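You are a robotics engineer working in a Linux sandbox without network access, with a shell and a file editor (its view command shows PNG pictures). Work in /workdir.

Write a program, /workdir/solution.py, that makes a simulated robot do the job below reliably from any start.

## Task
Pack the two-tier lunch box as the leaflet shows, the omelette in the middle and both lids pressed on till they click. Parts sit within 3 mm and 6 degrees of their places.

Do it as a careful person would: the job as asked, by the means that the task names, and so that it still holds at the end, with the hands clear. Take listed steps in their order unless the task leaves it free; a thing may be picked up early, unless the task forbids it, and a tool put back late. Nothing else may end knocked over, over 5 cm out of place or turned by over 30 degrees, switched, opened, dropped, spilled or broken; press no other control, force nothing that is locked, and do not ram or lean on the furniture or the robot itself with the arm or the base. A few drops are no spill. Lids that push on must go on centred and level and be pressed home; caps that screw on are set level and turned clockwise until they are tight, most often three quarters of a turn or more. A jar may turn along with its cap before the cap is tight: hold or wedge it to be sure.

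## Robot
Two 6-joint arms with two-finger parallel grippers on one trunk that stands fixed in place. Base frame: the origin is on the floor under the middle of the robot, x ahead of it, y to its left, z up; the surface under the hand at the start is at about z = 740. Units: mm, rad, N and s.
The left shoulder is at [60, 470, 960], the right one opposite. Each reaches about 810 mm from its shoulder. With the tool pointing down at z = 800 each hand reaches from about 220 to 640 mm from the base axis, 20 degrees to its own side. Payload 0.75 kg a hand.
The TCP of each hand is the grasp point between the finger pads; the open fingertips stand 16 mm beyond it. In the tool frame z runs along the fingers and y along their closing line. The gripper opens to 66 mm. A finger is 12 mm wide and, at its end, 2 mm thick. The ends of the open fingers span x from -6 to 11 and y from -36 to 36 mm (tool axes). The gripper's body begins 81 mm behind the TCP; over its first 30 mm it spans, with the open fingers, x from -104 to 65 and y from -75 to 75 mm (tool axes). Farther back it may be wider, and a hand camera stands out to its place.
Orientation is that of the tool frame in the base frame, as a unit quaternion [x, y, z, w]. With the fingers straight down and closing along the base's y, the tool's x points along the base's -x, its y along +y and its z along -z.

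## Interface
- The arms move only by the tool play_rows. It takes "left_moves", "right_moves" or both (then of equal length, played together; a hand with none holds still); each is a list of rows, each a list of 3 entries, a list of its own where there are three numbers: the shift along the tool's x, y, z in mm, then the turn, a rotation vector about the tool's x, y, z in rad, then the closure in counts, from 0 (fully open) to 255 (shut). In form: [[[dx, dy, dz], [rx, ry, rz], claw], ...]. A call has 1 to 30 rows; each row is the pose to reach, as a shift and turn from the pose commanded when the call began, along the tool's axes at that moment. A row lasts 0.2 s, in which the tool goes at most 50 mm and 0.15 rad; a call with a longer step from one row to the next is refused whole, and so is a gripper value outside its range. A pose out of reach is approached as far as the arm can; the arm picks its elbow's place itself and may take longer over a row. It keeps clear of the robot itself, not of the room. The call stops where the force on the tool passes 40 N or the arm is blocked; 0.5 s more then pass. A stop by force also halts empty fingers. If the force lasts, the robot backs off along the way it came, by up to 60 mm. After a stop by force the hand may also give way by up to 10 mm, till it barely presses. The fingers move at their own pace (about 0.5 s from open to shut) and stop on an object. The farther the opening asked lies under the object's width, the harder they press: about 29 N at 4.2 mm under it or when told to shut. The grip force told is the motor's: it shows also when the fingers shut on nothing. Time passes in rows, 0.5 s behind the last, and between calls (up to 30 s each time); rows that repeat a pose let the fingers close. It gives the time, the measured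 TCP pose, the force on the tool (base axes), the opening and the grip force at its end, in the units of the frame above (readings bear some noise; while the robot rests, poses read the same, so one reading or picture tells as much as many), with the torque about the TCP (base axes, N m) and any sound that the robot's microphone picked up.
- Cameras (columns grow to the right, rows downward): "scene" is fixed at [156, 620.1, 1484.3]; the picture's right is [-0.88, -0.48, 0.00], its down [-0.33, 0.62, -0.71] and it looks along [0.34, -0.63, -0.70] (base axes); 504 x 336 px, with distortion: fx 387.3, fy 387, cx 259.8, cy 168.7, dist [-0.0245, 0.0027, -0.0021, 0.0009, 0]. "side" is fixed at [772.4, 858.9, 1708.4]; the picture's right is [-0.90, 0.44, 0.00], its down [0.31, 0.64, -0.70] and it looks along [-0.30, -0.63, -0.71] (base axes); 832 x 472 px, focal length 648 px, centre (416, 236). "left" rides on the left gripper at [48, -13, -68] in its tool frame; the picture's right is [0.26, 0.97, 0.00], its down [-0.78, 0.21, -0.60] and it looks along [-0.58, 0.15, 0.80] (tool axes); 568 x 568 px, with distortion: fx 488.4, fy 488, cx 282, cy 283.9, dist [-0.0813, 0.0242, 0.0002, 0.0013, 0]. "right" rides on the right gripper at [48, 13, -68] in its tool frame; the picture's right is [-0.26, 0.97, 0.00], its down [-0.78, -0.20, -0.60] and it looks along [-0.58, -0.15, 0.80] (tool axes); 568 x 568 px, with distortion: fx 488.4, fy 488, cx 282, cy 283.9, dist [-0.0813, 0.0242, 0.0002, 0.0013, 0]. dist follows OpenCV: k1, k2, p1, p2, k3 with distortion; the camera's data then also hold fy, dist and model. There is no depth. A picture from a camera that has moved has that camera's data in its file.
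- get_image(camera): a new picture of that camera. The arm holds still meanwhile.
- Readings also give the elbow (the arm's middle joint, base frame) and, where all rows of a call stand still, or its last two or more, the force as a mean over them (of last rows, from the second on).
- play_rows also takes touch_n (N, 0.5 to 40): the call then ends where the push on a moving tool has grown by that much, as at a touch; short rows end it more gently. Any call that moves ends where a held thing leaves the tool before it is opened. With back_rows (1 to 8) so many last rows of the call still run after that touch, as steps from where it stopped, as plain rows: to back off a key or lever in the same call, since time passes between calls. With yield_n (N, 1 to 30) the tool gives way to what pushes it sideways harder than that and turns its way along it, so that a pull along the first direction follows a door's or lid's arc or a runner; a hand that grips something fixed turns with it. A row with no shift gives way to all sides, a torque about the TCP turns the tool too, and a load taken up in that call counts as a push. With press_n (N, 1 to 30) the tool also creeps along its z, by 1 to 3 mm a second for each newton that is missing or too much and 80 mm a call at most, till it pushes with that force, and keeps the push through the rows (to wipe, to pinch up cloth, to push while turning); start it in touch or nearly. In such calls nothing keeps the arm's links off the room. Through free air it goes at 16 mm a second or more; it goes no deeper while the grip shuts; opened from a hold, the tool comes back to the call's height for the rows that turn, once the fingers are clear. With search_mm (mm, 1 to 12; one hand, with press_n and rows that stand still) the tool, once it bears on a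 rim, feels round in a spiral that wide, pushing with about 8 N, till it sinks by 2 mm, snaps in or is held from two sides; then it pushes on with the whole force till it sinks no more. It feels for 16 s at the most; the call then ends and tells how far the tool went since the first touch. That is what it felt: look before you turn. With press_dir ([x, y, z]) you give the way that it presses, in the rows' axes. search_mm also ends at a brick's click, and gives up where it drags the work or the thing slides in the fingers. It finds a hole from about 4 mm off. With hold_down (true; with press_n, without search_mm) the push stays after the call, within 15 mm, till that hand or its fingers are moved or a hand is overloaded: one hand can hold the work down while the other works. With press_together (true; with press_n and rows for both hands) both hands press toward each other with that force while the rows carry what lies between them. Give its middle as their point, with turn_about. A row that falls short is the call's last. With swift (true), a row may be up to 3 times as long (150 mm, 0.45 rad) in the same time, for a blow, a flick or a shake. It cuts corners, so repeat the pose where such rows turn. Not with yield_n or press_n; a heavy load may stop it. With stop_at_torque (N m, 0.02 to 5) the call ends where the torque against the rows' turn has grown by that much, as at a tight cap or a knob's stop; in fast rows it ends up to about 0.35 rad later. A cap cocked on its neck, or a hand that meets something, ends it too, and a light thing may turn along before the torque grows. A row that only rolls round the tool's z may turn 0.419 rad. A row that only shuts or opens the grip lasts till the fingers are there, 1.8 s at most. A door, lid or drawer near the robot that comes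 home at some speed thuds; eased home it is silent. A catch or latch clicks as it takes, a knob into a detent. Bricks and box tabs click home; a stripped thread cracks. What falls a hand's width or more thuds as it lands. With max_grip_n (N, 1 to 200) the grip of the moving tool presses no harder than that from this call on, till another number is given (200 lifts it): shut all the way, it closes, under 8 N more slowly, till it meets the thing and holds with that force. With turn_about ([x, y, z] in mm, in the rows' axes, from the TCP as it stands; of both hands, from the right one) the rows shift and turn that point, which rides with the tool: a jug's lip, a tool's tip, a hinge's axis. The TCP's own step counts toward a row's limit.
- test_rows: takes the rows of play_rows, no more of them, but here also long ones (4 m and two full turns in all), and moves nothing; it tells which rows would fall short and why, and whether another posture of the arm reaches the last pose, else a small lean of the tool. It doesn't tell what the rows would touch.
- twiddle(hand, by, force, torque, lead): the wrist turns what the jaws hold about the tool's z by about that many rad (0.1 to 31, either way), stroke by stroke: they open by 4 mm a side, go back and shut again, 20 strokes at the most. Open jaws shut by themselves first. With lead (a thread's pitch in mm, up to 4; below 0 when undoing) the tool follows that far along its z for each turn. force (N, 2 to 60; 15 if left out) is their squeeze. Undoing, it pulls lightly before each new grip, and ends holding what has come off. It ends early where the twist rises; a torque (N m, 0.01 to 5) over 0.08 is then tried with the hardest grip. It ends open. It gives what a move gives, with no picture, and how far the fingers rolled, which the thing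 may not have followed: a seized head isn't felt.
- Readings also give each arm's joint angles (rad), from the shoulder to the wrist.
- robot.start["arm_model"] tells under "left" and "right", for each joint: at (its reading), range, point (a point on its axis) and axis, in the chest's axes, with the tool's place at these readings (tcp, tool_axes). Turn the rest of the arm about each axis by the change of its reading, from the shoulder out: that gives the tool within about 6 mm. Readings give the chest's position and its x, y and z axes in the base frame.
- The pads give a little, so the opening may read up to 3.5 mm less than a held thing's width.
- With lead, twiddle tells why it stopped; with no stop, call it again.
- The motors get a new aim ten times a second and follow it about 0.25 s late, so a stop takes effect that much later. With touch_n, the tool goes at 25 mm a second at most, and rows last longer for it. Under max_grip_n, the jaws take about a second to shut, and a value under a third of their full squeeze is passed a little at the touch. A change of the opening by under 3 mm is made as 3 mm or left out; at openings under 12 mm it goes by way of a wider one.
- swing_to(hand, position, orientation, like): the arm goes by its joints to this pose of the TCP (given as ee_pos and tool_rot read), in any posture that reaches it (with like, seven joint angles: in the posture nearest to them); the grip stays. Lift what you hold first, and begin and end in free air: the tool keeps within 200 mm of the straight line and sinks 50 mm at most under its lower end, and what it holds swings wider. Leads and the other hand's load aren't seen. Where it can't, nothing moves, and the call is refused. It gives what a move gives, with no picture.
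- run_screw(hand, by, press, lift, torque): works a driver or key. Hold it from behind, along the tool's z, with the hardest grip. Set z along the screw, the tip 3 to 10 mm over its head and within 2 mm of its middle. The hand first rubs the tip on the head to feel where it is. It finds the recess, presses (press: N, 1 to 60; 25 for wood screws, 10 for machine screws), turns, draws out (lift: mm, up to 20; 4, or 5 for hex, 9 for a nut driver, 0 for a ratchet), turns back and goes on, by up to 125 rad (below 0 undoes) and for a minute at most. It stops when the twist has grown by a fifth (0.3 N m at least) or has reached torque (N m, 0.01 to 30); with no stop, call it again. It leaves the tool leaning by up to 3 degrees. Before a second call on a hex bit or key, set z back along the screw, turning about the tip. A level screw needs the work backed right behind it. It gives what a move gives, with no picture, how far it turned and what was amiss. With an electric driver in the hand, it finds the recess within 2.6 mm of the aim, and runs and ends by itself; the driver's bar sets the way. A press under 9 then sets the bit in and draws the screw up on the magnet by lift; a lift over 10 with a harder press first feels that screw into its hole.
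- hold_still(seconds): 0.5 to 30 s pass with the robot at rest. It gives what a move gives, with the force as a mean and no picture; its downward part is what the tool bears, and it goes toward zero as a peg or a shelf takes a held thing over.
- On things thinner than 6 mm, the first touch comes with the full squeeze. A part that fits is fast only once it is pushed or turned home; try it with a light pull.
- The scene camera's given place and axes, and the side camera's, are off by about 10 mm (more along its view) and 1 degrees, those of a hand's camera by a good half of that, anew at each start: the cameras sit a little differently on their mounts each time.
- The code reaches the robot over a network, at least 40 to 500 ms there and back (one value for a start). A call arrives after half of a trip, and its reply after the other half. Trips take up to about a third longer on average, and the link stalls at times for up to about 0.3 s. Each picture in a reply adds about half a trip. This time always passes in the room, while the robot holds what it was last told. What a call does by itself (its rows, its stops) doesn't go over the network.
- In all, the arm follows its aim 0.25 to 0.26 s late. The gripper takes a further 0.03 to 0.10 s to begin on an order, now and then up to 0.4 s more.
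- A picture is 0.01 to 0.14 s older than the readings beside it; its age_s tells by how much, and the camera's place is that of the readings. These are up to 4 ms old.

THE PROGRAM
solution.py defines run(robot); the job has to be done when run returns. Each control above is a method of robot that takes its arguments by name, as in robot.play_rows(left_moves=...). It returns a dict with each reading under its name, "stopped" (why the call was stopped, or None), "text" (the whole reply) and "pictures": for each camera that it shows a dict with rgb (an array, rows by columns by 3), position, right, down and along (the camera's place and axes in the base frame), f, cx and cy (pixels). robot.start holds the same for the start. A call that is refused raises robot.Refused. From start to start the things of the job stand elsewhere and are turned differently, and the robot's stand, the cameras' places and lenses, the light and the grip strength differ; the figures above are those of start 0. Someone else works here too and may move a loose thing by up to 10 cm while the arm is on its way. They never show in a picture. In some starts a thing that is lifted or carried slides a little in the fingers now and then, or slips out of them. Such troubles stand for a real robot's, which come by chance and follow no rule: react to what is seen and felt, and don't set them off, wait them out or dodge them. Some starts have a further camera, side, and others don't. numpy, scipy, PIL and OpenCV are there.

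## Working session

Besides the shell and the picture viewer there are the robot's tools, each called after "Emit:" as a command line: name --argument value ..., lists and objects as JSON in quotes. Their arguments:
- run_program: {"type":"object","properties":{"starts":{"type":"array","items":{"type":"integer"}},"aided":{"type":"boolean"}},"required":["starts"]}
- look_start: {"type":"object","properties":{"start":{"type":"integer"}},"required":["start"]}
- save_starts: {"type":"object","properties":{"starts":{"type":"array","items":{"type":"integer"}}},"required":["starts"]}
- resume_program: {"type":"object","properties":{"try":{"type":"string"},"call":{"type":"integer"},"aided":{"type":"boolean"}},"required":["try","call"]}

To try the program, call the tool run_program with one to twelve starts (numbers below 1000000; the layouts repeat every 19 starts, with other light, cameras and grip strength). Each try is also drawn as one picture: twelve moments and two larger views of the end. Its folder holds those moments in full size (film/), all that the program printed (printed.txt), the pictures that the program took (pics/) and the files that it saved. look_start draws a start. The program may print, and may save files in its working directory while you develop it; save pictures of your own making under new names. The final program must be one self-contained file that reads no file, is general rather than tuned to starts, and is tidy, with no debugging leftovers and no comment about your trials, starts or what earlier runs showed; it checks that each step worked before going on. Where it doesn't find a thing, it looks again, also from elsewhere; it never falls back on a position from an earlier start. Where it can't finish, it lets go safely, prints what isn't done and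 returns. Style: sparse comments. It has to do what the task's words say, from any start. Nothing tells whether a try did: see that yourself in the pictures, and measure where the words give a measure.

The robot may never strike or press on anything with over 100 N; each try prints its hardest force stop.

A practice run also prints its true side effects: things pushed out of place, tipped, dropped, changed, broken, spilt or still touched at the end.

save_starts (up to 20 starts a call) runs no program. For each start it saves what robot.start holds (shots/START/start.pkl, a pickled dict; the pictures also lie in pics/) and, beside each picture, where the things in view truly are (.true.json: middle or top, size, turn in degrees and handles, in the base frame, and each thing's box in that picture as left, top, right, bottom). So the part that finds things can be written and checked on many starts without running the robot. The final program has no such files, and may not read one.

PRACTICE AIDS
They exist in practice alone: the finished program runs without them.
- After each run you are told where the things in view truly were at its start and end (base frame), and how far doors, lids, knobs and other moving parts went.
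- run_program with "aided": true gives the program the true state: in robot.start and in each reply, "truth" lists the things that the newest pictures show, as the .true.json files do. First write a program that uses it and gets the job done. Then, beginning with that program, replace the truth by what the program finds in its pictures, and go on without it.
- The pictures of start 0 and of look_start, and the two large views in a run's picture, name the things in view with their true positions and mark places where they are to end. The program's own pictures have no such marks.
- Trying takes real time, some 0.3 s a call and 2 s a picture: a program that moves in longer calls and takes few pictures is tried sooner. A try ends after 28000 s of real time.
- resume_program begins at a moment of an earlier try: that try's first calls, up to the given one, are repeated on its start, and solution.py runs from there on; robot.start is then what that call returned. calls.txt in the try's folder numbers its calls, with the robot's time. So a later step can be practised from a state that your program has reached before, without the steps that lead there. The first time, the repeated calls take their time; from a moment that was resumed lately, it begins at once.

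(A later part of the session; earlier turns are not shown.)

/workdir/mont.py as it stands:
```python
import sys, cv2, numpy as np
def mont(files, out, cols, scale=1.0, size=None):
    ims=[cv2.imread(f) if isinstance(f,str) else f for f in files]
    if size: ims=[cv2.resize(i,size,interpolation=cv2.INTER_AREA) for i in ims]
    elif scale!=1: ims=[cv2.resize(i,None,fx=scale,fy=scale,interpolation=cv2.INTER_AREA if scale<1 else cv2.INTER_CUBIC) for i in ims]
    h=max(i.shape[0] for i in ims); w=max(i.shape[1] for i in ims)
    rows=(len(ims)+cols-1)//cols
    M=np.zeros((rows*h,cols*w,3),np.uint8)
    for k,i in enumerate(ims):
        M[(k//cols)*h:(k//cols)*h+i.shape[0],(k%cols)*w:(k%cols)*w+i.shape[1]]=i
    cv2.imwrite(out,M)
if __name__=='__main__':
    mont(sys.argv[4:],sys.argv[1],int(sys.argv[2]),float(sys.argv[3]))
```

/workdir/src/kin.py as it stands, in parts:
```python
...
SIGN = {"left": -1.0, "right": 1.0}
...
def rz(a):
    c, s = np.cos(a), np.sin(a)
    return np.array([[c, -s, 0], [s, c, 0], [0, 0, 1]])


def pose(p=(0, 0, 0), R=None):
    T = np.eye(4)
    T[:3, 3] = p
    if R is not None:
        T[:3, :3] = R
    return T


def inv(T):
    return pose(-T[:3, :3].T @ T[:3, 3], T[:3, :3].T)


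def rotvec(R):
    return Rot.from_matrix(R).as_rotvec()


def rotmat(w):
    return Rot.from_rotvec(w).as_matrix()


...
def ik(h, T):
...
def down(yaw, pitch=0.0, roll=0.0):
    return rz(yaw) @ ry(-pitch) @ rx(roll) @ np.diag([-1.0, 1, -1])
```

View /workdir/v/a.png

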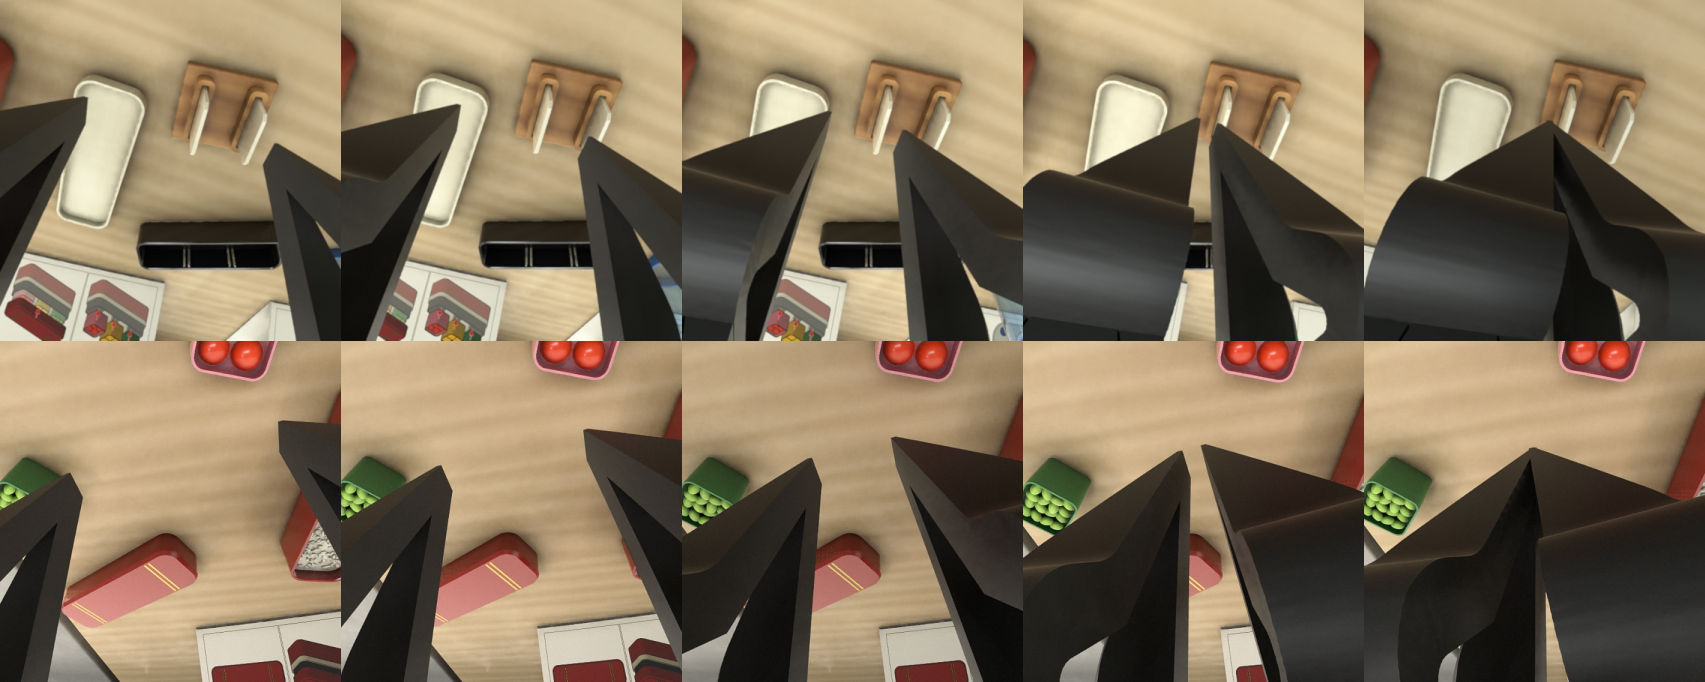

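```bash
cd /workdir; cat > src/exph.py <<'E'
import pickle
class X:
    def __init__(s,robot):
        s.robot=robot; s.r=robot.start; s.LOG=[]; s.PICS=[]
        s.cmd={h:s.meas(h) for h in SIGN}; s.claw={h:0 for h in SIGN}
        s.T={}
        for t in robot.start.get('truth',[]): s.T.setdefault(t['name'],t)
    def meas(s,h):
        r=s.r; return pose(r[h+'_ee_pos'], Rot.from_quat(r[h+'_tool_rot']).as_matrix())
    def note(s,r,h,tag):
        s.r=r
        s.LOG.append(dict(tag=tag,h=h,cmd=s.cmd[h],r={k:v for k,v in r.items() if k not in('truth','pictures')}))
    def play(s,h,Ts,tag='',**kw):
        rows=[]
        for T in Ts:
            d=inv(s.cmd[h])@T
            rows.append([list(d[:3,3]),list(rotvec(d[:3,:3])),s.claw[h]])
        r=s.robot.play_rows(**{h+'_moves':rows},**kw); s.cmd[h]=Ts[-1]; s.note(r,h,tag); return r
    def go(s,h,T,tag='go',step=30,**kw):
        c=s.cmd[h]; d=inv(c)@T; w=rotvec(d[:3,:3])
        n=int(max(1,np.ceil(np.linalg.norm(d[:3,3])/step),np.ceil(np.linalg.norm(w)/0.12)))
        return s.play(h,[c@pose(d[:3,3]*(k+1)/n,rotmat(w*(k+1)/n)) for k in range(n)],tag,**kw)
    def pic(s,c,tag=''):
        r=s.robot.get_image(camera=c); s.PICS.append(dict(pic=r['pictures'][c],cam=c,r=s.LOG[-1]['r'],truth=r.get('truth'),tag=tag)); return r['pictures'][c]
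    def save(s): pickle.dump((s.LOG,s.PICS),open('log.pkl','wb'))
E
cat > src/exp2.py <<'E'
def run(robot):
    x=X(robot); h='right'; rng=np.random.default_rng(1)
    np.set_printoptions(precision=1,suppress=True,linewidth=200)
    x.go('left',pose([330,300,980],down(0)))
    T0=pose([370,-20,900],down(0.2))
    x.go(h,pose([370,-200,950],down(0.2))); x.go(h,T0)
    for k in range(12):
        x.note(robot.hold_still(seconds=0.5 if k<8 else 4),h,'hold'); print('hold',x.r['clock'],(x.meas(h)-T0)[:3,3],x.r[h+'_contact_force'],x.r[h+'_joint angles'])
    for k in range(4): print('img',x.pic(h)['position'])
    for k in range(8):
        x.play(h,[T0]); print('row',x.r['clock'],(x.meas(h)-T0)[:3,3],x.r[h+'_contact_force'],x.r[h+'_joint angles'])
    for h,names in (('right',['rice tier','lunch box lid','bean cup','tomato cup','omelette cup']),('left',['inner lid','upper tier','divider rack','rice tier'])):
        for name in names:
            t=x.T[name]; c=np.array(t['centre']); n=0
            for tries in range(300):
                yaw=rng.uniform(-1.2,1.6)*SIGN[h]; pitch=rng.uniform(-.3,.5); R=down(yaw,pitch,rng.uniform(-.1,.1))
                look=R@[-.58,-.15*SIGN[h],.8]; dist=rng.uniform(190,260) if 'cup' not in name else rng.uniform(150,230)
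                T=pose(c-look*dist-R@[48,13*SIGN[h],-68]+rng.uniform(-10,10,3),R); q=ik(h,T)
                if q is None or T[2,3]<835 or q[1]>1.15 or abs(q[5])>2.2 or T[0,3]>600 or T[1,3]>300: continue
                x.go(h,T); x.pic(h,name); n+=1
                if n==(5 if 'cup' not in name else 3): break
        x.go(h,pose([330,-300*SIGN[h],980],down(0)))
    x.save()
E
cat src/kin.py src/exph.py src/exp2.py > solution.py
```

```text
(no output)
```

Emit:
run_program --starts '[1,12,14]' --aided true

```text
start 1: the program ran to its end; ended at 145 s after 107 calls; force stops 0; side effects: none; picture: runs/005_start1/film.png
truly, at the start (base frame, mm): rice tier middle [517.0, -118.0, 761.0], turned 83.0 degrees; upper tier middle [434.0, 225.0, 756.0], turned -165.0 degrees; divider middle [307.0, 33.0, 770.0], turned 173.0 degrees; divider middle [302.0, -8.0, 770.0], turned 173.0 degrees; bean cup middle [395.0, -164.0, 761.0], turned 64.0 degrees; omelette cup middle [239.0, -274.0, 761.0], turned 48.0 degrees; tomato cup middle [409.0, -35.0, 761.0], turned -139.0 degrees; inner lid middle [440.0, 107.0, 749.0], turned -174.0 degrees; lunch box lid middle [384.0, -318.0, 754.0], turned -136.0 degrees; divider rack middle [305.0, 12.0, 751.0], turned -97.0 degrees; filter spout middle [325.0, 328.0, 811.0], turned -90.0 degrees; filter housing middle [500.0, 375.0, 805.0], turned 90.0 degrees; spout stand middle [325.0, 375.0, 753.0], turned -90.0 degrees; leaflet middle [716.0, -138.0, 873.0], turned -95.0 degrees; brass flame ring middle [365.0, -730.0, 747.0], turned 90.0 degrees; cartridge stopper middle [325.0, 415.0, 771.0], turned 90.0 degrees
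truly, at the end (base frame, mm): rice tier middle [517.0, -118.0, 761.0], turned 83.0 degrees; upper tier middle [434.0, 225.0, 756.0], turned -165.0 degrees; divider middle [307.0, 33.0, 770.0], turned 173.0 degrees; divider middle [302.0, -8.0, 770.0], turned 173.0 degrees; bean cup middle [395.0, -164.0, 761.0], turned 64.0 degrees; omelette cup middle [239.0, -274.0, 761.0], turned 48.0 degrees; tomato cup middle [409.0, -35.0, 761.0], turned -139.0 degrees; inner lid middle [440.0, 107.0, 749.0], turned -174.0 degrees; lunch box lid middle [384.0, -318.0, 754.0], turned -136.0 degrees; filter spout middle [325.0, 328.0, 811.0], turned -90.0 degrees; filter housing middle [500.0, 375.0, 805.0], turned 90.0 degrees; cartridge stopper middle [325.0, 415.0, 771.0], turned 90.0 degrees; spout stand middle [325.0, 375.0, 753.0], turned -90.0 degrees; water filter base middle [454.0, 560.0, 769.0], turned -90.0 degrees; divider rack middle [305.0, 12.0, 751.0], turned -97.0 degrees
hold 7.8 [ 2.4 -4.4 -4.4] [-3.6, -6.6, -1.0] [0.965, 0.759, 0.0, 0.949, -0.016, 1.445, 0.764]
hold 8.9 [ 2.5 -4.2 -4.4] [-4.1, -6.2, -0.2] [0.965, 0.759, 0.0, 0.949, -0.016, 1.445, 0.764]
hold 10.1 [ 2.5 -4.1 -4.3] [-4.5, -6.4, -0.7] [0.965, 0.759, 0.0, 0.949, -0.016, 1.445, 0.764]
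hold 11.2 [ 2.6 -3.9 -4.2] [-3.4, -6.9, -0.9] [0.965, 0.759, 0.0, 0.948, -0.016, 1.445, 0.764]
hold 12.3 [ 2.6 -3.8 -4.1] [-3.1, -5.6, -0.7] [0.965, 0.759, 0.0, 0.948, -0.016, 1.445, 0.764]
hold 13.4 [ 2.6 -3.7 -4.1] [-3.9, -3.8, -0.3] [0.965, 0.761, 0.0, 0.948, -0.014, 1.445, 0.764]
hold 14.5 [ 2.6 -3.6 -4. ] [-3.5, -4.9, -0.4] [0.965, 0.761, 0.0, 0.946, -0.014, 1.445, 0.764]
hold 15.6 [ 2.7 -3.5 -4. ] [-2.3, -4.2, -0.4] [0.965, 0.761, 0.0, 0.946, -0.014, 1.445, 0.764]
hold 20.3 [ 2.5 -3.2 -4.1] [-1.9, -3.2, -0.5] [0.965, 0.761, 0.0, 0.944, -0.014, 1.447, 0.764]
hold 24.9 [ 2.5 -3.  -4.2] [-2.2, -3.1, 0.5] [0.965, 0.763, 0.0, 0.942, -0.014, 1.447, 0.766]
hold 29.5 [ 2.5 -2.8 -4.3] [-1.0, -2.7, 0.1] [0.967, 0.763, 0.0, 0.942, -0.014, 1.447, 0.766]
hold 34.1 [ 2.5 -2.7 -4.4] [-1.7, -2.0, 0.4] [0.967, 0.764, 0.0, 0.942, -0.014, 1.447, 0.766]
img [322.7 -18.1 963.3]
img [322.7 -18.1 963.3]
img [322.7 -18.1 963.3]
img [322.7 -18.1 963.3]
row 35.6 [ 2.7 -2.6 -4.6] [-0.7, -1.7, -0.7] [0.967, 0.764, 0.0, 0.941, -0.014, 1.447, 0.766]
row 36.5 [ 2.7 -2.6 -4.6] [-0.3, -1.7, 0.0] [0.967, 0.764, 0.0, 0.941, -0.014, 1.447, 0.766]
row 37.3 [ 2.7 -2.6 -4.6] [-2.4, -2.7, 0.3] [0.967, 0.764, 0.0, 0.941, -0.014, 1.447, 0.766]
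row 38.1 [ 2.7 -2.6 -4.7] [-0.9, -2.7, -0.4] [0.967, 0.764, 0.0, 0.941, -0.014, 1.447, 0.766]
row 39.0 [ 2.7 -2.6 -4.7] [-1.3, -2.1, -0.8] [0.967, 0.764, 0.0, 0.941, -0.014, 1.447, 0.766]
row 39.8 [ 2.6 -2.6 -4.7] [-1.2, -1.9, -0.3] [0.967, 0.764, 0.0, 0.941, -0.014, 1.447, 0.766]
row 40.6 [ 2.6 -2.5 -4.7] [-0.7, -1.3, 0.0] [0.967, 0.764, 0.0, 0.941, -0.014, 1.447, 0.766]
row 41.4 [ 2.6 -2.5 -4.8] [-0.9, -0.8, 0.4] [0.967, 0.764, 0.0, 0.941, -0.014, 1.447, 0.766]

start 12: the program ran to its end; ended at 154 s after 107 calls; force stops 0; side effects: none; picture: runs/005_start12/film.png
truly, at the start (base frame, mm): rice tier middle [466.0, 11.0, 761.0], turned -63.0 degrees; upper tier middle [553.0, 248.0, 756.0], turned 1.0 degrees; divider middle [389.0, 284.0, 770.0], turned 163.0 degrees; divider middle [377.0, 244.0, 770.0], turned 163.0 degrees; bean cup middle [354.0, -222.0, 761.0], turned -98.0 degrees; omelette cup middle [422.0, -195.0, 761.0], turned 71.0 degrees; tomato cup middle [319.0, -85.0, 761.0], turned -177.0 degrees; inner lid middle [492.0, 155.0, 749.0], turned -177.0 degrees; lunch box lid middle [597.0, -178.0, 754.0], turned 76.0 degrees; divider rack middle [383.0, 264.0, 751.0], turned -107.0 degrees; filter spout middle [375.0, 428.0, 811.0], turned -90.0 degrees
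truly, at the end (base frame, mm): rice tier middle [466.0, 11.0, 761.0], turned -63.0 degrees; upper tier middle [553.0, 248.0, 756.0], turned 1.0 degrees; divider middle [389.0, 284.0, 770.0], turned 163.0 degrees; divider middle [377.0, 244.0, 770.0], turned 163.0 degrees; bean cup middle [354.0, -222.0, 761.0], turned -98.0 degrees; omelette cup middle [422.0, -195.0, 761.0], turned 71.0 degrees; tomato cup middle [319.0, -85.0, 761.0], turned -177.0 degrees; inner lid middle [492.0, 155.0, 749.0], turned -177.0 degrees; lunch box lid middle [597.0, -178.0, 754.0], turned 76.0 degrees; filter spout middle [375.0, 428.0, 811.0], turned -90.0 degrees; divider rack middle [383.0, 264.0, 751.0], turned -107.0 degrees; spout stand middle [375.0, 475.0, 753.0], turned -90.0 degrees; cartridge stopper middle [375.0, 515.0, 771.0], turned 90.0 degrees; filter housing middle [550.0, 475.0, 805.0], turned 90.0 degrees; brass flame ring middle [415.0, -630.0, 747.0], turned 90.0 degrees
hold 7.0 [ 1.  -1.9  0. ] [-4.4, -6.9, -1.2] [0.963, 0.754, 0.0, 0.944, 0.002, 1.449, 0.761]
hold 8.2 [ 1.  -1.7  0. ] [-4.6, -6.5, -0.5] [0.963, 0.754, 0.0, 0.944, 0.002, 1.449, 0.761]
hold 9.4 [ 1.  -1.6  0.1] [-4.6, -6.3, -1.4] [0.963, 0.754, 0.0, 0.942, 0.002, 1.449, 0.761]
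hold 10.7 [ 1.1 -1.5  0.1] [-3.3, -5.7, -0.7] [0.963, 0.754, 0.0, 0.942, 0.002, 1.449, 0.761]
hold 11.9 [ 1.  -1.4  0.6] [-3.4, -5.3, -0.6] [0.963, 0.754, 0.0, 0.942, 0.002, 1.449, 0.761]
hold 13.2 [ 1.  -1.3  0.6] [-3.6, -4.4, -0.3] [0.963, 0.756, 0.0, 0.941, 0.002, 1.449, 0.761]
hold 14.4 [ 1.  -1.2  0.6] [-3.5, -4.9, -0.3] [0.963, 0.756, 0.0, 0.941, 0.002, 1.449, 0.761]
hold 15.6 [ 1.  -1.1  0.6] [-2.7, -5.1, -1.0] [0.965, 0.756, 0.0, 0.941, 0.002, 1.449, 0.761]
hold 20.4 [ 1.1 -0.8  0.5] [-1.6, -3.8, -0.3] [0.965, 0.756, 0.0, 0.939, 0.002, 1.449, 0.763]
hold 25.1 [ 1.1 -0.6  0.3] [-2.2, -3.3, -0.2] [0.965, 0.757, 0.0, 0.937, 0.002, 1.449, 0.763]
hold 29.8 [ 1.  -0.4  0.2] [-1.4, -2.3, 0.1] [0.965, 0.757, 0.0, 0.937, 0.002, 1.449, 0.763]
hold 34.5 [ 1.  -0.3  0. ] [-1.3, -2.8, -0.1] [0.965, 0.759, 0.0, 0.937, 0.002, 1.45, 0.763]
img [322.1 -16.9 968. ]
img [322.1 -16.9 968. ]
img [322.1 -16.9 968. ]
img [322.1 -16.9 968. ]
row 36.9 [ 0.9 -0.1 -0.1] [-1.0, -1.5, 0.1] [0.965, 0.759, 0.0, 0.935, 0.002, 1.45, 0.763]
row 37.8 [ 0.9 -0.1 -0.2] [-0.7, -1.9, -0.1] [0.965, 0.759, 0.0, 0.935, 0.002, 1.45, 0.763]
row 38.8 [ 0.9 -0.1 -0.2] [-1.1, -1.6, -0.2] [0.965, 0.759, 0.0, 0.935, 0.002, 1.45, 0.763]
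row 39.7 [ 0.9  0.  -0.2] [-0.3, -2.2, -1.1] [0.965, 0.759, 0.0, 0.935, 0.002, 1.45, 0.763]
row 40.6 [ 0.9  0.  -0.3] [-0.2, -2.5, 0.6] [0.965, 0.759, 0.0, 0.935, 0.002, 1.45, 0.763]
row 41.6 [ 0.9  0.  -0.3] [-1.6, -1.8, -0.4] [0.965, 0.759, 0.0, 0.935, 0.002, 1.45, 0.763]
row 42.5 [ 0.9  0.  -0.4] [-1.6, -1.2, 0.8] [0.965, 0.759, 0.0, 0.935, 0.002, 1.45, 0.763]
row 43.5 [ 0.9  0.  -0.4] [-0.4, -0.6, 0.1] [0.965, 0.759, 0.0, 0.935, 0.002, 1.45, 0.763]

start 14: the program ran to its end; ended at 134 s after 103 calls; force stops 0; side effects: none; picture: runs/005_start14/film.png
truly, at the start (base frame, mm): rice tier middle [361.0, 74.0, 761.0], turned -153.0 degrees; upper tier middle [524.0, 98.0, 756.0], turned 93.0 degrees; divider middle [300.0, 368.0, 770.0], turned 176.0 degrees; divider middle [297.0, 326.0, 770.0], turned 176.0 degrees; bean cup middle [486.0, -146.0, 761.0], turned -126.0 degrees; omelette cup middle [343.0, 231.0, 761.0], turned 50.0 degrees; tomato cup middle [346.0, -155.0, 761.0], turned -9.0 degrees; inner lid middle [487.0, 290.0, 749.0], turned -14.0 degrees; lunch box lid middle [501.0, -48.0, 754.0], turned 177.0 degrees; divider rack middle [298.0, 347.0, 751.0], turned -94.0 degrees
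truly, at the end (base frame, mm): rice tier middle [361.0, 74.0, 761.0], turned -153.0 degrees; upper tier middle [524.0, 98.0, 756.0], turned 93.0 degrees; divider middle [300.0, 368.0, 770.0], turned 176.0 degrees; divider middle [297.0, 326.0, 770.0], turned 176.0 degrees; bean cup middle [486.0, -146.0, 761.0], turned -126.0 degrees; omelette cup middle [343.0, 231.0, 761.0], turned 50.0 degrees; tomato cup middle [346.0, -155.0, 761.0], turned -9.0 degrees; inner lid middle [487.0, 290.0, 749.0], turned -14.0 degrees; lunch box lid middle [501.0, -48.0, 754.0], turned 177.0 degrees; divider rack middle [298.0, 347.0, 751.0], turned -94.0 degrees; filter spout middle [325.0, 528.0, 811.0], turned -90.0 degrees; brass flame ring middle [365.0, -530.0, 747.0], turned 90.0 degrees; spout stand middle [325.0, 575.0, 753.0], turned -90.0 degrees; filter housing middle [500.0, 575.0, 805.0], turned 90.0 degrees; cartridge stopper middle [325.0, 615.0, 771.0], turned 90.0 degrees; burner head middle [365.0, -625.0, 755.0], turned 90.0 degrees
hold 6.3 [ 0.3 -0.9  1.3] [-5.0, -7.4, -1.4] [0.967, 0.756, 0.0, 0.937, 0.0, 1.452, 0.764]
hold 7.4 [ 0.3 -0.8  1.3] [-4.3, -6.0, -1.0] [0.967, 0.756, 0.0, 0.937, 0.0, 1.454, 0.764]
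hold 8.5 [ 0.3 -0.7  1.4] [-4.6, -6.2, -1.7] [0.967, 0.756, 0.0, 0.937, 0.0, 1.454, 0.764]
hold 9.6 [ 0.4 -0.6  1.4] [-3.5, -5.6, -1.4] [0.967, 0.756, 0.0, 0.935, 0.0, 1.454, 0.764]
hold 10.7 [ 0.4 -0.5  1.5] [-3.6, -5.1, -1.0] [0.967, 0.756, 0.0, 0.935, 0.0, 1.454, 0.766]
hold 11.7 [ 0.5 -0.4  1.5] [-2.9, -5.3, -0.7] [0.967, 0.756, 0.0, 0.935, 0.0, 1.454, 0.766]
hold 12.8 [ 0.5 -0.1  1.5] [-3.8, -4.7, -0.6] [0.967, 0.757, 0.0, 0.934, 0.0, 1.454, 0.766]
hold 13.9 [0.5 0.  1.6] [-2.7, -4.7, 0.4] [0.967, 0.757, 0.0, 0.934, 0.0, 1.454, 0.766]
hold 18.5 [0.6 0.3 1.6] [-3.0, -3.7, 0.1] [0.967, 0.757, 0.0, 0.932, 0.0, 1.454, 0.766]
hold 23.1 [0.7 0.2 1.5] [-2.1, -3.3, -0.1] [0.967, 0.759, 0.0, 0.93, 0.0, 1.454, 0.766]
hold 27.7 [0.7 0.4 1.4] [-1.6, -3.0, -0.8] [0.967, 0.759, 0.0, 0.93, 0.0, 1.454, 0.766]
hold 32.3 [0.7 0.5 1.2] [-1.9, -2.6, -0.5] [0.967, 0.759, 0.0, 0.93, 0.0, 1.454, 0.766]
img [321.1 -16.2 969.4]
img [321.1 -16.2 969.4]
img [321.1 -16.2 969.4]
img [321.1 -16.2 969.4]
row 33.6 [0.7 0.5 1.1] [-0.8, -1.5, -0.2] [0.967, 0.761, 0.0, 0.929, 0.0, 1.454, 0.766]
row 34.5 [0.7 0.5 1.1] [-0.5, -2.2, 0.5] [0.967, 0.761, 0.0, 0.929, 0.0, 1.454, 0.766]
row 35.3 [0.7 0.6 1.1] [-1.2, -1.5, -0.4] [0.967, 0.761, 0.0, 0.929, 0.0, 1.454, 0.766]
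row 36.1 [0.7 0.6 1. ] [-1.0, -2.0, -0.3] [0.967, 0.761, 0.0, 0.929, 0.0, 1.454, 0.766]
row 36.9 [0.7 0.6 1. ] [-1.5, -2.5, -0.3] [0.967, 0.761, 0.0, 0.929, 0.0, 1.454, 0.766]
row 37.7 [0.7 0.6 1. ] [-0.9, -1.1, 0.7] [0.967, 0.761, 0.0, 0.929, 0.0, 1.454, 0.766]
row 38.5 [0.7 0.8 0.8] [-1.9, -1.6, 1.0] [0.967, 0.761, 0.0, 0.929, 0.0, 1.454, 0.766]
row 39.3 [0.7 0.8 0.8] [-0.9, -1.2, -0.6] [0.967, 0.761, 0.0, 0.929, 0.0, 1.454, 0.766]
```

```bash
cd /workdir; ls runs; cat runs/005*/printed.txt
```

```text
002_start1
003_start1
004_start3
005_start1
005_start12
005_start14
hold 7.8 [ 2.4 -4.4 -4.4] [-3.6, -6.6, -1.0] [0.965, 0.759, 0.0, 0.949, -0.016, 1.445, 0.764]
hold 8.9 [ 2.5 -4.2 -4.4] [-4.1, -6.2, -0.2] [0.965, 0.759, 0.0, 0.949, -0.016, 1.445, 0.764]
hold 10.1 [ 2.5 -4.1 -4.3] [-4.5, -6.4, -0.7] [0.965, 0.759, 0.0, 0.949, -0.016, 1.445, 0.764]
hold 11.2 [ 2.6 -3.9 -4.2] [-3.4, -6.9, -0.9] [0.965, 0.759, 0.0, 0.948, -0.016, 1.445, 0.764]
hold 12.3 [ 2.6 -3.8 -4.1] [-3.1, -5.6, -0.7] [0.965, 0.759, 0.0, 0.948, -0.016, 1.445, 0.764]
hold 13.4 [ 2.6 -3.7 -4.1] [-3.9, -3.8, -0.3] [0.965, 0.761, 0.0, 0.948, -0.014, 1.445, 0.764]
hold 14.5 [ 2.6 -3.6 -4. ] [-3.5, -4.9, -0.4] [0.965, 0.761, 0.0, 0.946, -0.014, 1.445, 0.764]
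hold 15.6 [ 2.7 -3.5 -4. ] [-2.3, -4.2, -0.4] [0.965, 0.761, 0.0, 0.946, -0.014, 1.445, 0.764]
hold 20.3 [ 2.5 -3.2 -4.1] [-1.9, -3.2, -0.5] [0.965, 0.761, 0.0, 0.944, -0.014, 1.447, 0.764]
hold 24.9 [ 2.5 -3.  -4.2] [-2.2, -3.1, 0.5] [0.965, 0.763, 0.0, 0.942, -0.014, 1.447, 0.766]
hold 29.5 [ 2.5 -2.8 -4.3] [-1.0, -2.7, 0.1] [0.967, 0.763, 0.0, 0.942, -0.014, 1.447, 0.766]
hold 34.1 [ 2.5 -2.7 -4.4] [-1.7, -2.0, 0.4] [0.967, 0.764, 0.0, 0.942, -0.014, 1.447, 0.766]
img [322.7 -18.1 963.3]
img [322.7 -18.1 963.3]
img [322.7 -18.1 963.3]
img [322.7 -18.1 963.3]
row 35.6 [ 2.7 -2.6 -4.6] [-0.7, -1.7, -0.7] [0.967, 0.764, 0.0, 0.941, -0.014, 1.447, 0.766]
row 36.5 [ 2.7 -2.6 -4.6] [-0.3, -1.7, 0.0] [0.967, 0.764, 0.0, 0.941, -0.014, 1.447, 0.766]
row 37.3 [ 2.7 -2.6 -4.6] [-2.4, -2.7, 0.3] [0.967, 0.764, 0.0, 0.941, -0.014, 1.447, 0.766]
row 38.1 [ 2.7 -2.6 -4.7] [-0.9, -2.7, -0.4] [0.967, 0.764, 0.0, 0.941, -0.014, 1.447, 0.766]
row 39.0 [ 2.7 -2.6 -4.7] [-1.3, -2.1, -0.8] [0.967, 0.764, 0.0, 0.941, -0.014, 1.447, 0.766]
row 39.8 [ 2.6 -2.6 -4.7] [-1.2, -1.9, -0.3] [0.967, 0.764, 0.0, 0.941, -0.014, 1.447, 0.766]
row 40.6 [ 2.6 -2.5 -4.7] [-0.7, -1.3, 0.0] [0.967, 0.764, 0.0, 0.941, -0.014, 1.447, 0.766]
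row 41.4 [ 2.6 -2.5 -4.8] [-0.9, -0.8, 0.4] [0.967, 0.764, 0.0, 0.941, -0.014, 1.447, 0.766]
hold 7.0 [ 1.  -1.9  0. ] [-4.4, -6.9, -1.2] [0.963, 0.754, 0.0, 0.944, 0.002, 1.449, 0.761]
hold 8.2 [ 1.  -1.7  0. ] [-4.6, -6.5, -0.5] [0.963, 0.754, 0.0, 0.944, 0.002, 1.449, 0.761]
hold 9.4 [ 1.  -1.6  0.1] [-4.6, -6.3, -1.4] [0.963, 0.754, 0.0, 0.942, 0.002, 1.449, 0.761]
hold 10.7 [ 1.1 -1.5  0.1] [-3.3, -5.7, -0.7] [0.963, 0.754, 0.0, 0.942, 0.002, 1.449, 0.761]
hold 11.9 [ 1.  -1.4  0.6] [-3.4, -5.3, -0.6] [0.963, 0.754, 0.0, 0.942, 0.002, 1.449, 0.761]
hold 13.2 [ 1.  -1.3  0.6] [-3.6, -4.4, -0.3] [0.963, 0.756, 0.0, 0.941, 0.002, 1.449, 0.761]
hold 14.4 [ 1.  -1.2  0.6] [-3.5, -4.9, -0.3] [0.963, 0.756, 0.0, 0.941, 0.002, 1.449, 0.761]
hold 15.6 [ 1.  -1.1  0.6] [-2.7, -5.1, -1.0] [0.965, 0.756, 0.0, 0.941, 0.002, 1.449, 0.761]
hold 20.4 [ 1.1 -0.8  0.5] [-1.6, -3.8, -0.3] [0.965, 0.756, 0.0, 0.939, 0.002, 1.449, 0.763]
hold 25.1 [ 1.1 -0.6  0.3] [-2.2, -3.3, -0.2] [0.965, 0.757, 0.0, 0.937, 0.002, 1.449, 0.763]
hold 29.8 [ 1.  -0.4  0.2] [-1.4, -2.3, 0.1] [0.965, 0.757, 0.0, 0.937, 0.002, 1.449, 0.763]
hold 34.5 [ 1.  -0.3  0. ] [-1.3, -2.8, -0.1] [0.965, 0.759, 0.0, 0.937, 0.002, 1.45, 0.763]
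img [322.1 -16.9 968. ]
img [322.1 -16.9 968. ]
img [322.1 -16.9 968. ]
img [322.1 -16.9 968. ]
row 36.9 [ 0.9 -0.1 -0.1] [-1.0, -1.5, 0.1] [0.965, 0.759, 0.0, 0.935, 0.002, 1.45, 0.763]
row 37.8 [ 0.9 -0.1 -0.2] [-0.7, -1.9, -0.1] [0.965, 0.759, 0.0, 0.935, 0.002, 1.45, 0.763]
row 38.8 [ 0.9 -0.1 -0.2] [-1.1, -1.6, -0.2] [0.965, 0.759, 0.0, 0.935, 0.002, 1.45, 0.763]
row 39.7 [ 0.9  0.  -0.2] [-0.3, -2.2, -1.1] [0.965, 0.759, 0.0, 0.935, 0.002, 1.45, 0.763]
row 40.6 [ 0.9  0.  -0.3] [-0.2, -2.5, 0.6] [0.965, 0.759, 0.0, 0.935, 0.002, 1.45, 0.763]
row 41.6 [ 0.9  0.  -0.3] [-1.6, -1.8, -0.4] [0.965, 0.759, 0.0, 0.935, 0.002, 1.45, 0.763]
row 42.5 [ 0.9  0.  -0.4] [-1.6, -1.2, 0.8] [0.965, 0.759, 0.0, 0.935, 0.002, 1.45, 0.763]
row 43.5 [ 0.9  0.  -0.4] [-0.4, -0.6, 0.1] [0.965, 0.759, 0.0, 0.935, 0.002, 1.45, 0.763]
hold 6.3 [ 0.3 -0.9  1.3] [-5.0, -7.4, -1.4] [0.967, 0.756, 0.0, 0.937, 0.0, 1.452, 0.764]
hold 7.4 [ 0.3 -0.8  1.3] [-4.3, -6.0, -1.0] [0.967, 0.756, 0.0, 0.937, 0.0, 1.454, 0.764]
hold 8.5 [ 0.3 -0.7  1.4] [-4.6, -6.2, -1.7] [0.967, 0.756, 0.0, 0.937, 0.0, 1.454, 0.764]
hold 9.6 [ 0.4 -0.6  1.4] [-3.5, -5.6, -1.4] [0.967, 0.756, 0.0, 0.935, 0.0, 1.454, 0.764]
hold 10.7 [ 0.4 -0.5  1.5] [-3.6, -5.1, -1.0] [0.967, 0.756, 0.0, 0.935, 0.0, 1.454, 0.766]
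hold 11.7 [ 0.5 -0.4  1.5] [-2.9, -5.3, -0.7] [0.967, 0.756, 0.0, 0.935, 0.0, 1.454, 0.766]
hold 12.8 [ 0.5 -0.1  1.5] [-3.8, -4.7, -0.6] [0.967, 0.757, 0.0, 0.934, 0.0, 1.454, 0.766]
hold 13.9 [0.5 0.  1.6] [-2.7, -4.7, 0.4] [0.967, 0.757, 0.0, 0.934, 0.0, 1.454, 0.766]
hold 18.5 [0.6 0.3 1.6] [-3.0, -3.7, 0.1] [0.967, 0.757, 0.0, 0.932, 0.0, 1.454, 0.766]
hold 23.1 [0.7 0.2 1.5] [-2.1, -3.3, -0.1] [0.967, 0.759, 0.0, 0.93, 0.0, 1.454, 0.766]
hold 27.7 [0.7 0.4 1.4] [-1.6, -3.0, -0.8] [0.967, 0.759, 0.0, 0.93, 0.0, 1.454, 0.766]
hold 32.3 [0.7 0.5 1.2] [-1.9, -2.6, -0.5] [0.967, 0.759, 0.0, 0.93, 0.0, 1.454, 0.766]
img [321.1 -16.2 969.4]
img [321.1 -16.2 969.4]
img [321.1 -16.2 969.4]
img [321.1 -16.2 969.4]
row 33.6 [0.7 0.5 1.1] [-0.8, -1.5, -0.2] [0.967, 0.761, 0.0, 0.929, 0.0, 1.454, 0.766]
row 34.5 [0.7 0.5 1.1] [-0.5, -2.2, 0.5] [0.967, 0.761, 0.0, 0.929, 0.0, 1.454, 0.766]
row 35.3 [0.7 0.6 1.1] [-1.2, -1.5, -0.4] [0.967, 0.761, 0.0, 0.929, 0.0, 1.454, 0.766]
row 36.1 [0.7 0.6 1. ] [-1.0, -2.0, -0.3] [0.967, 0.761, 0.0, 0.929, 0.0, 1.454, 0.766]
row 36.9 [0.7 0.6 1. ] [-1.5, -2.5, -0.3] [0.967, 0.761, 0.0, 0.929, 0.0, 1.454, 0.766]
row 37.7 [0.7 0.6 1. ] [-0.9, -1.1, 0.7] [0.967, 0.761, 0.0, 0.929, 0.0, 1.454, 0.766]
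row 38.5 [0.7 0.8 0.8] [-1.9, -1.6, 1.0] [0.967, 0.761, 0.0, 0.929, 0.0, 1.454, 0.766]
row 39.3 [0.7 0.8 0.8] [-0.9, -1.2, -0.6] [0.967, 0.761, 0.0, 0.929, 0.0, 1.454, 0.766]
```

```bash
cd /workdir; cat > ov0.py <<'E'
import sys,pickle,glob; sys.path.insert(0,'src')
from kin import *
from mont import mont
def proj(p,P):
    R=np.array([p['right'],p['down'],p['along']]); 
    X=(P-p['position'])@R.T
    uv,_=cv2.projectPoints(X.reshape(-1,1,3),np.zeros(3),np.zeros(3),np.array([[p['f'],0,p['cx']],[0,p.get('fy',p['f']),p['cy']],[0,0,1]]),np.array(p.get('dist',np.zeros(5))))
    return uv[:,0],X[:,2]
ims=[]
for run in ('005_start1','005_start12','005_start14'):
    LOG,PICS=pickle.load(open(f'runs/{run}/log.pkl','rb'))
    for P in PICS[4::9]:
        im=P['pic']['rgb'][...,::-1].copy()
        for t in P['truth']:
            if t['size'][0]>200: continue
            c=np.array(t['centre']); s=np.array(t['size'])/2
            Q=np.array([[1,1,1],[1,-1,1],[-1,-1,1],[-1,1,1]])*s@rz(np.radians(t['yaw'])).T+c
            uv,z=proj(P['pic'],Q)
            if z.min()>30 and np.abs(uv).max()<1000: cv2.polylines(im,[uv.astype(np.int32)],True,(255,255,0),1)
        ims.append(im)
mont(ims[:12],'v/a.png',4,0.7)
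E
python3 ov0.py
```

```text
(no output)
```

View /workdir/v/a.png

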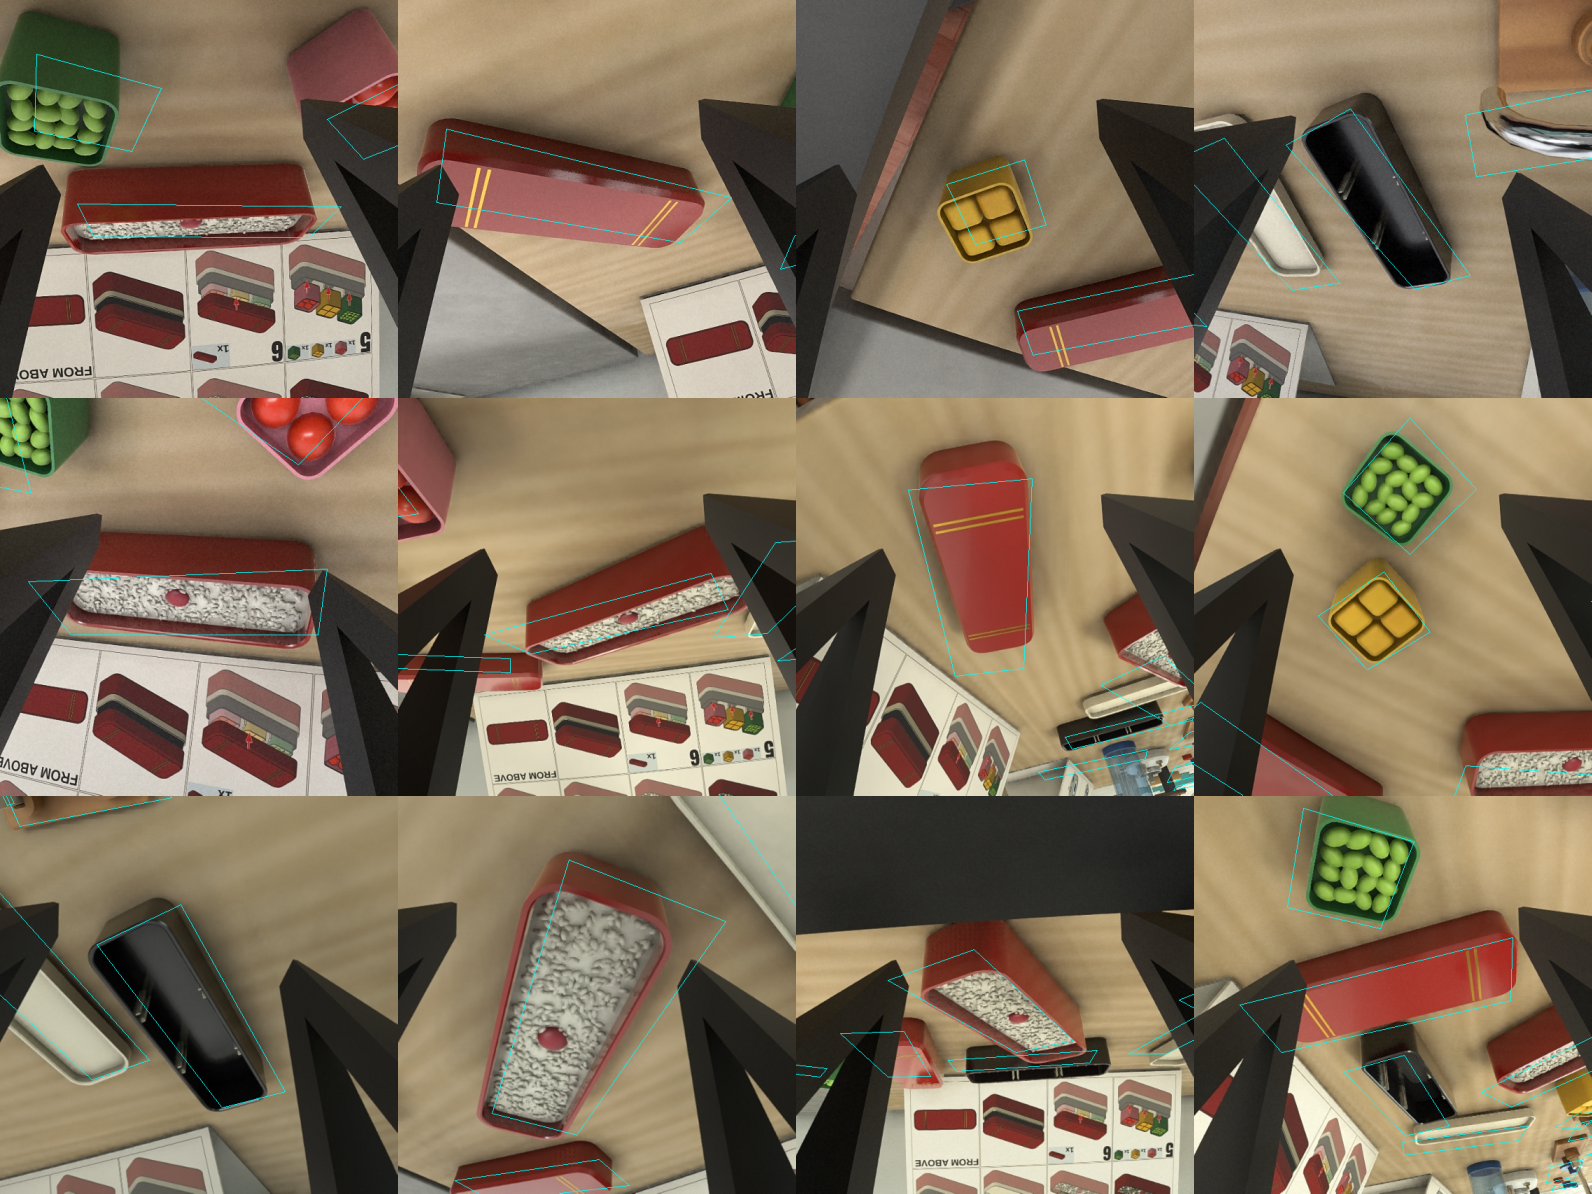

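```bash
cd /workdir; python3 - <<'E'
import pickle,cv2,numpy as np
from mont import mont
LOG,PICS=pickle.load(open('runs/004_start3/log.pkl','rb'))
ims=[]
for i in (0,2,9,11):
    im=PICS[i]['pic']['rgb'][...,::-1]; im=(255*(im/255.)**0.55).astype(np.uint8)
    im=cv2.resize(im,None,fx=1.4,fy=1.4,interpolation=cv2.INTER_CUBIC)
    for k in range(0,568,100):
        cv2.putText(im,str(k),(int(k*1.4),12),0,0.4,(255,0,0)); cv2.putText(im,str(k),(0,int(k*1.4)),0,0.4,(255,0,0))
    ims.append(im)
mont(ims,'v/a.png',2)
E
```

```text
(no output)
```

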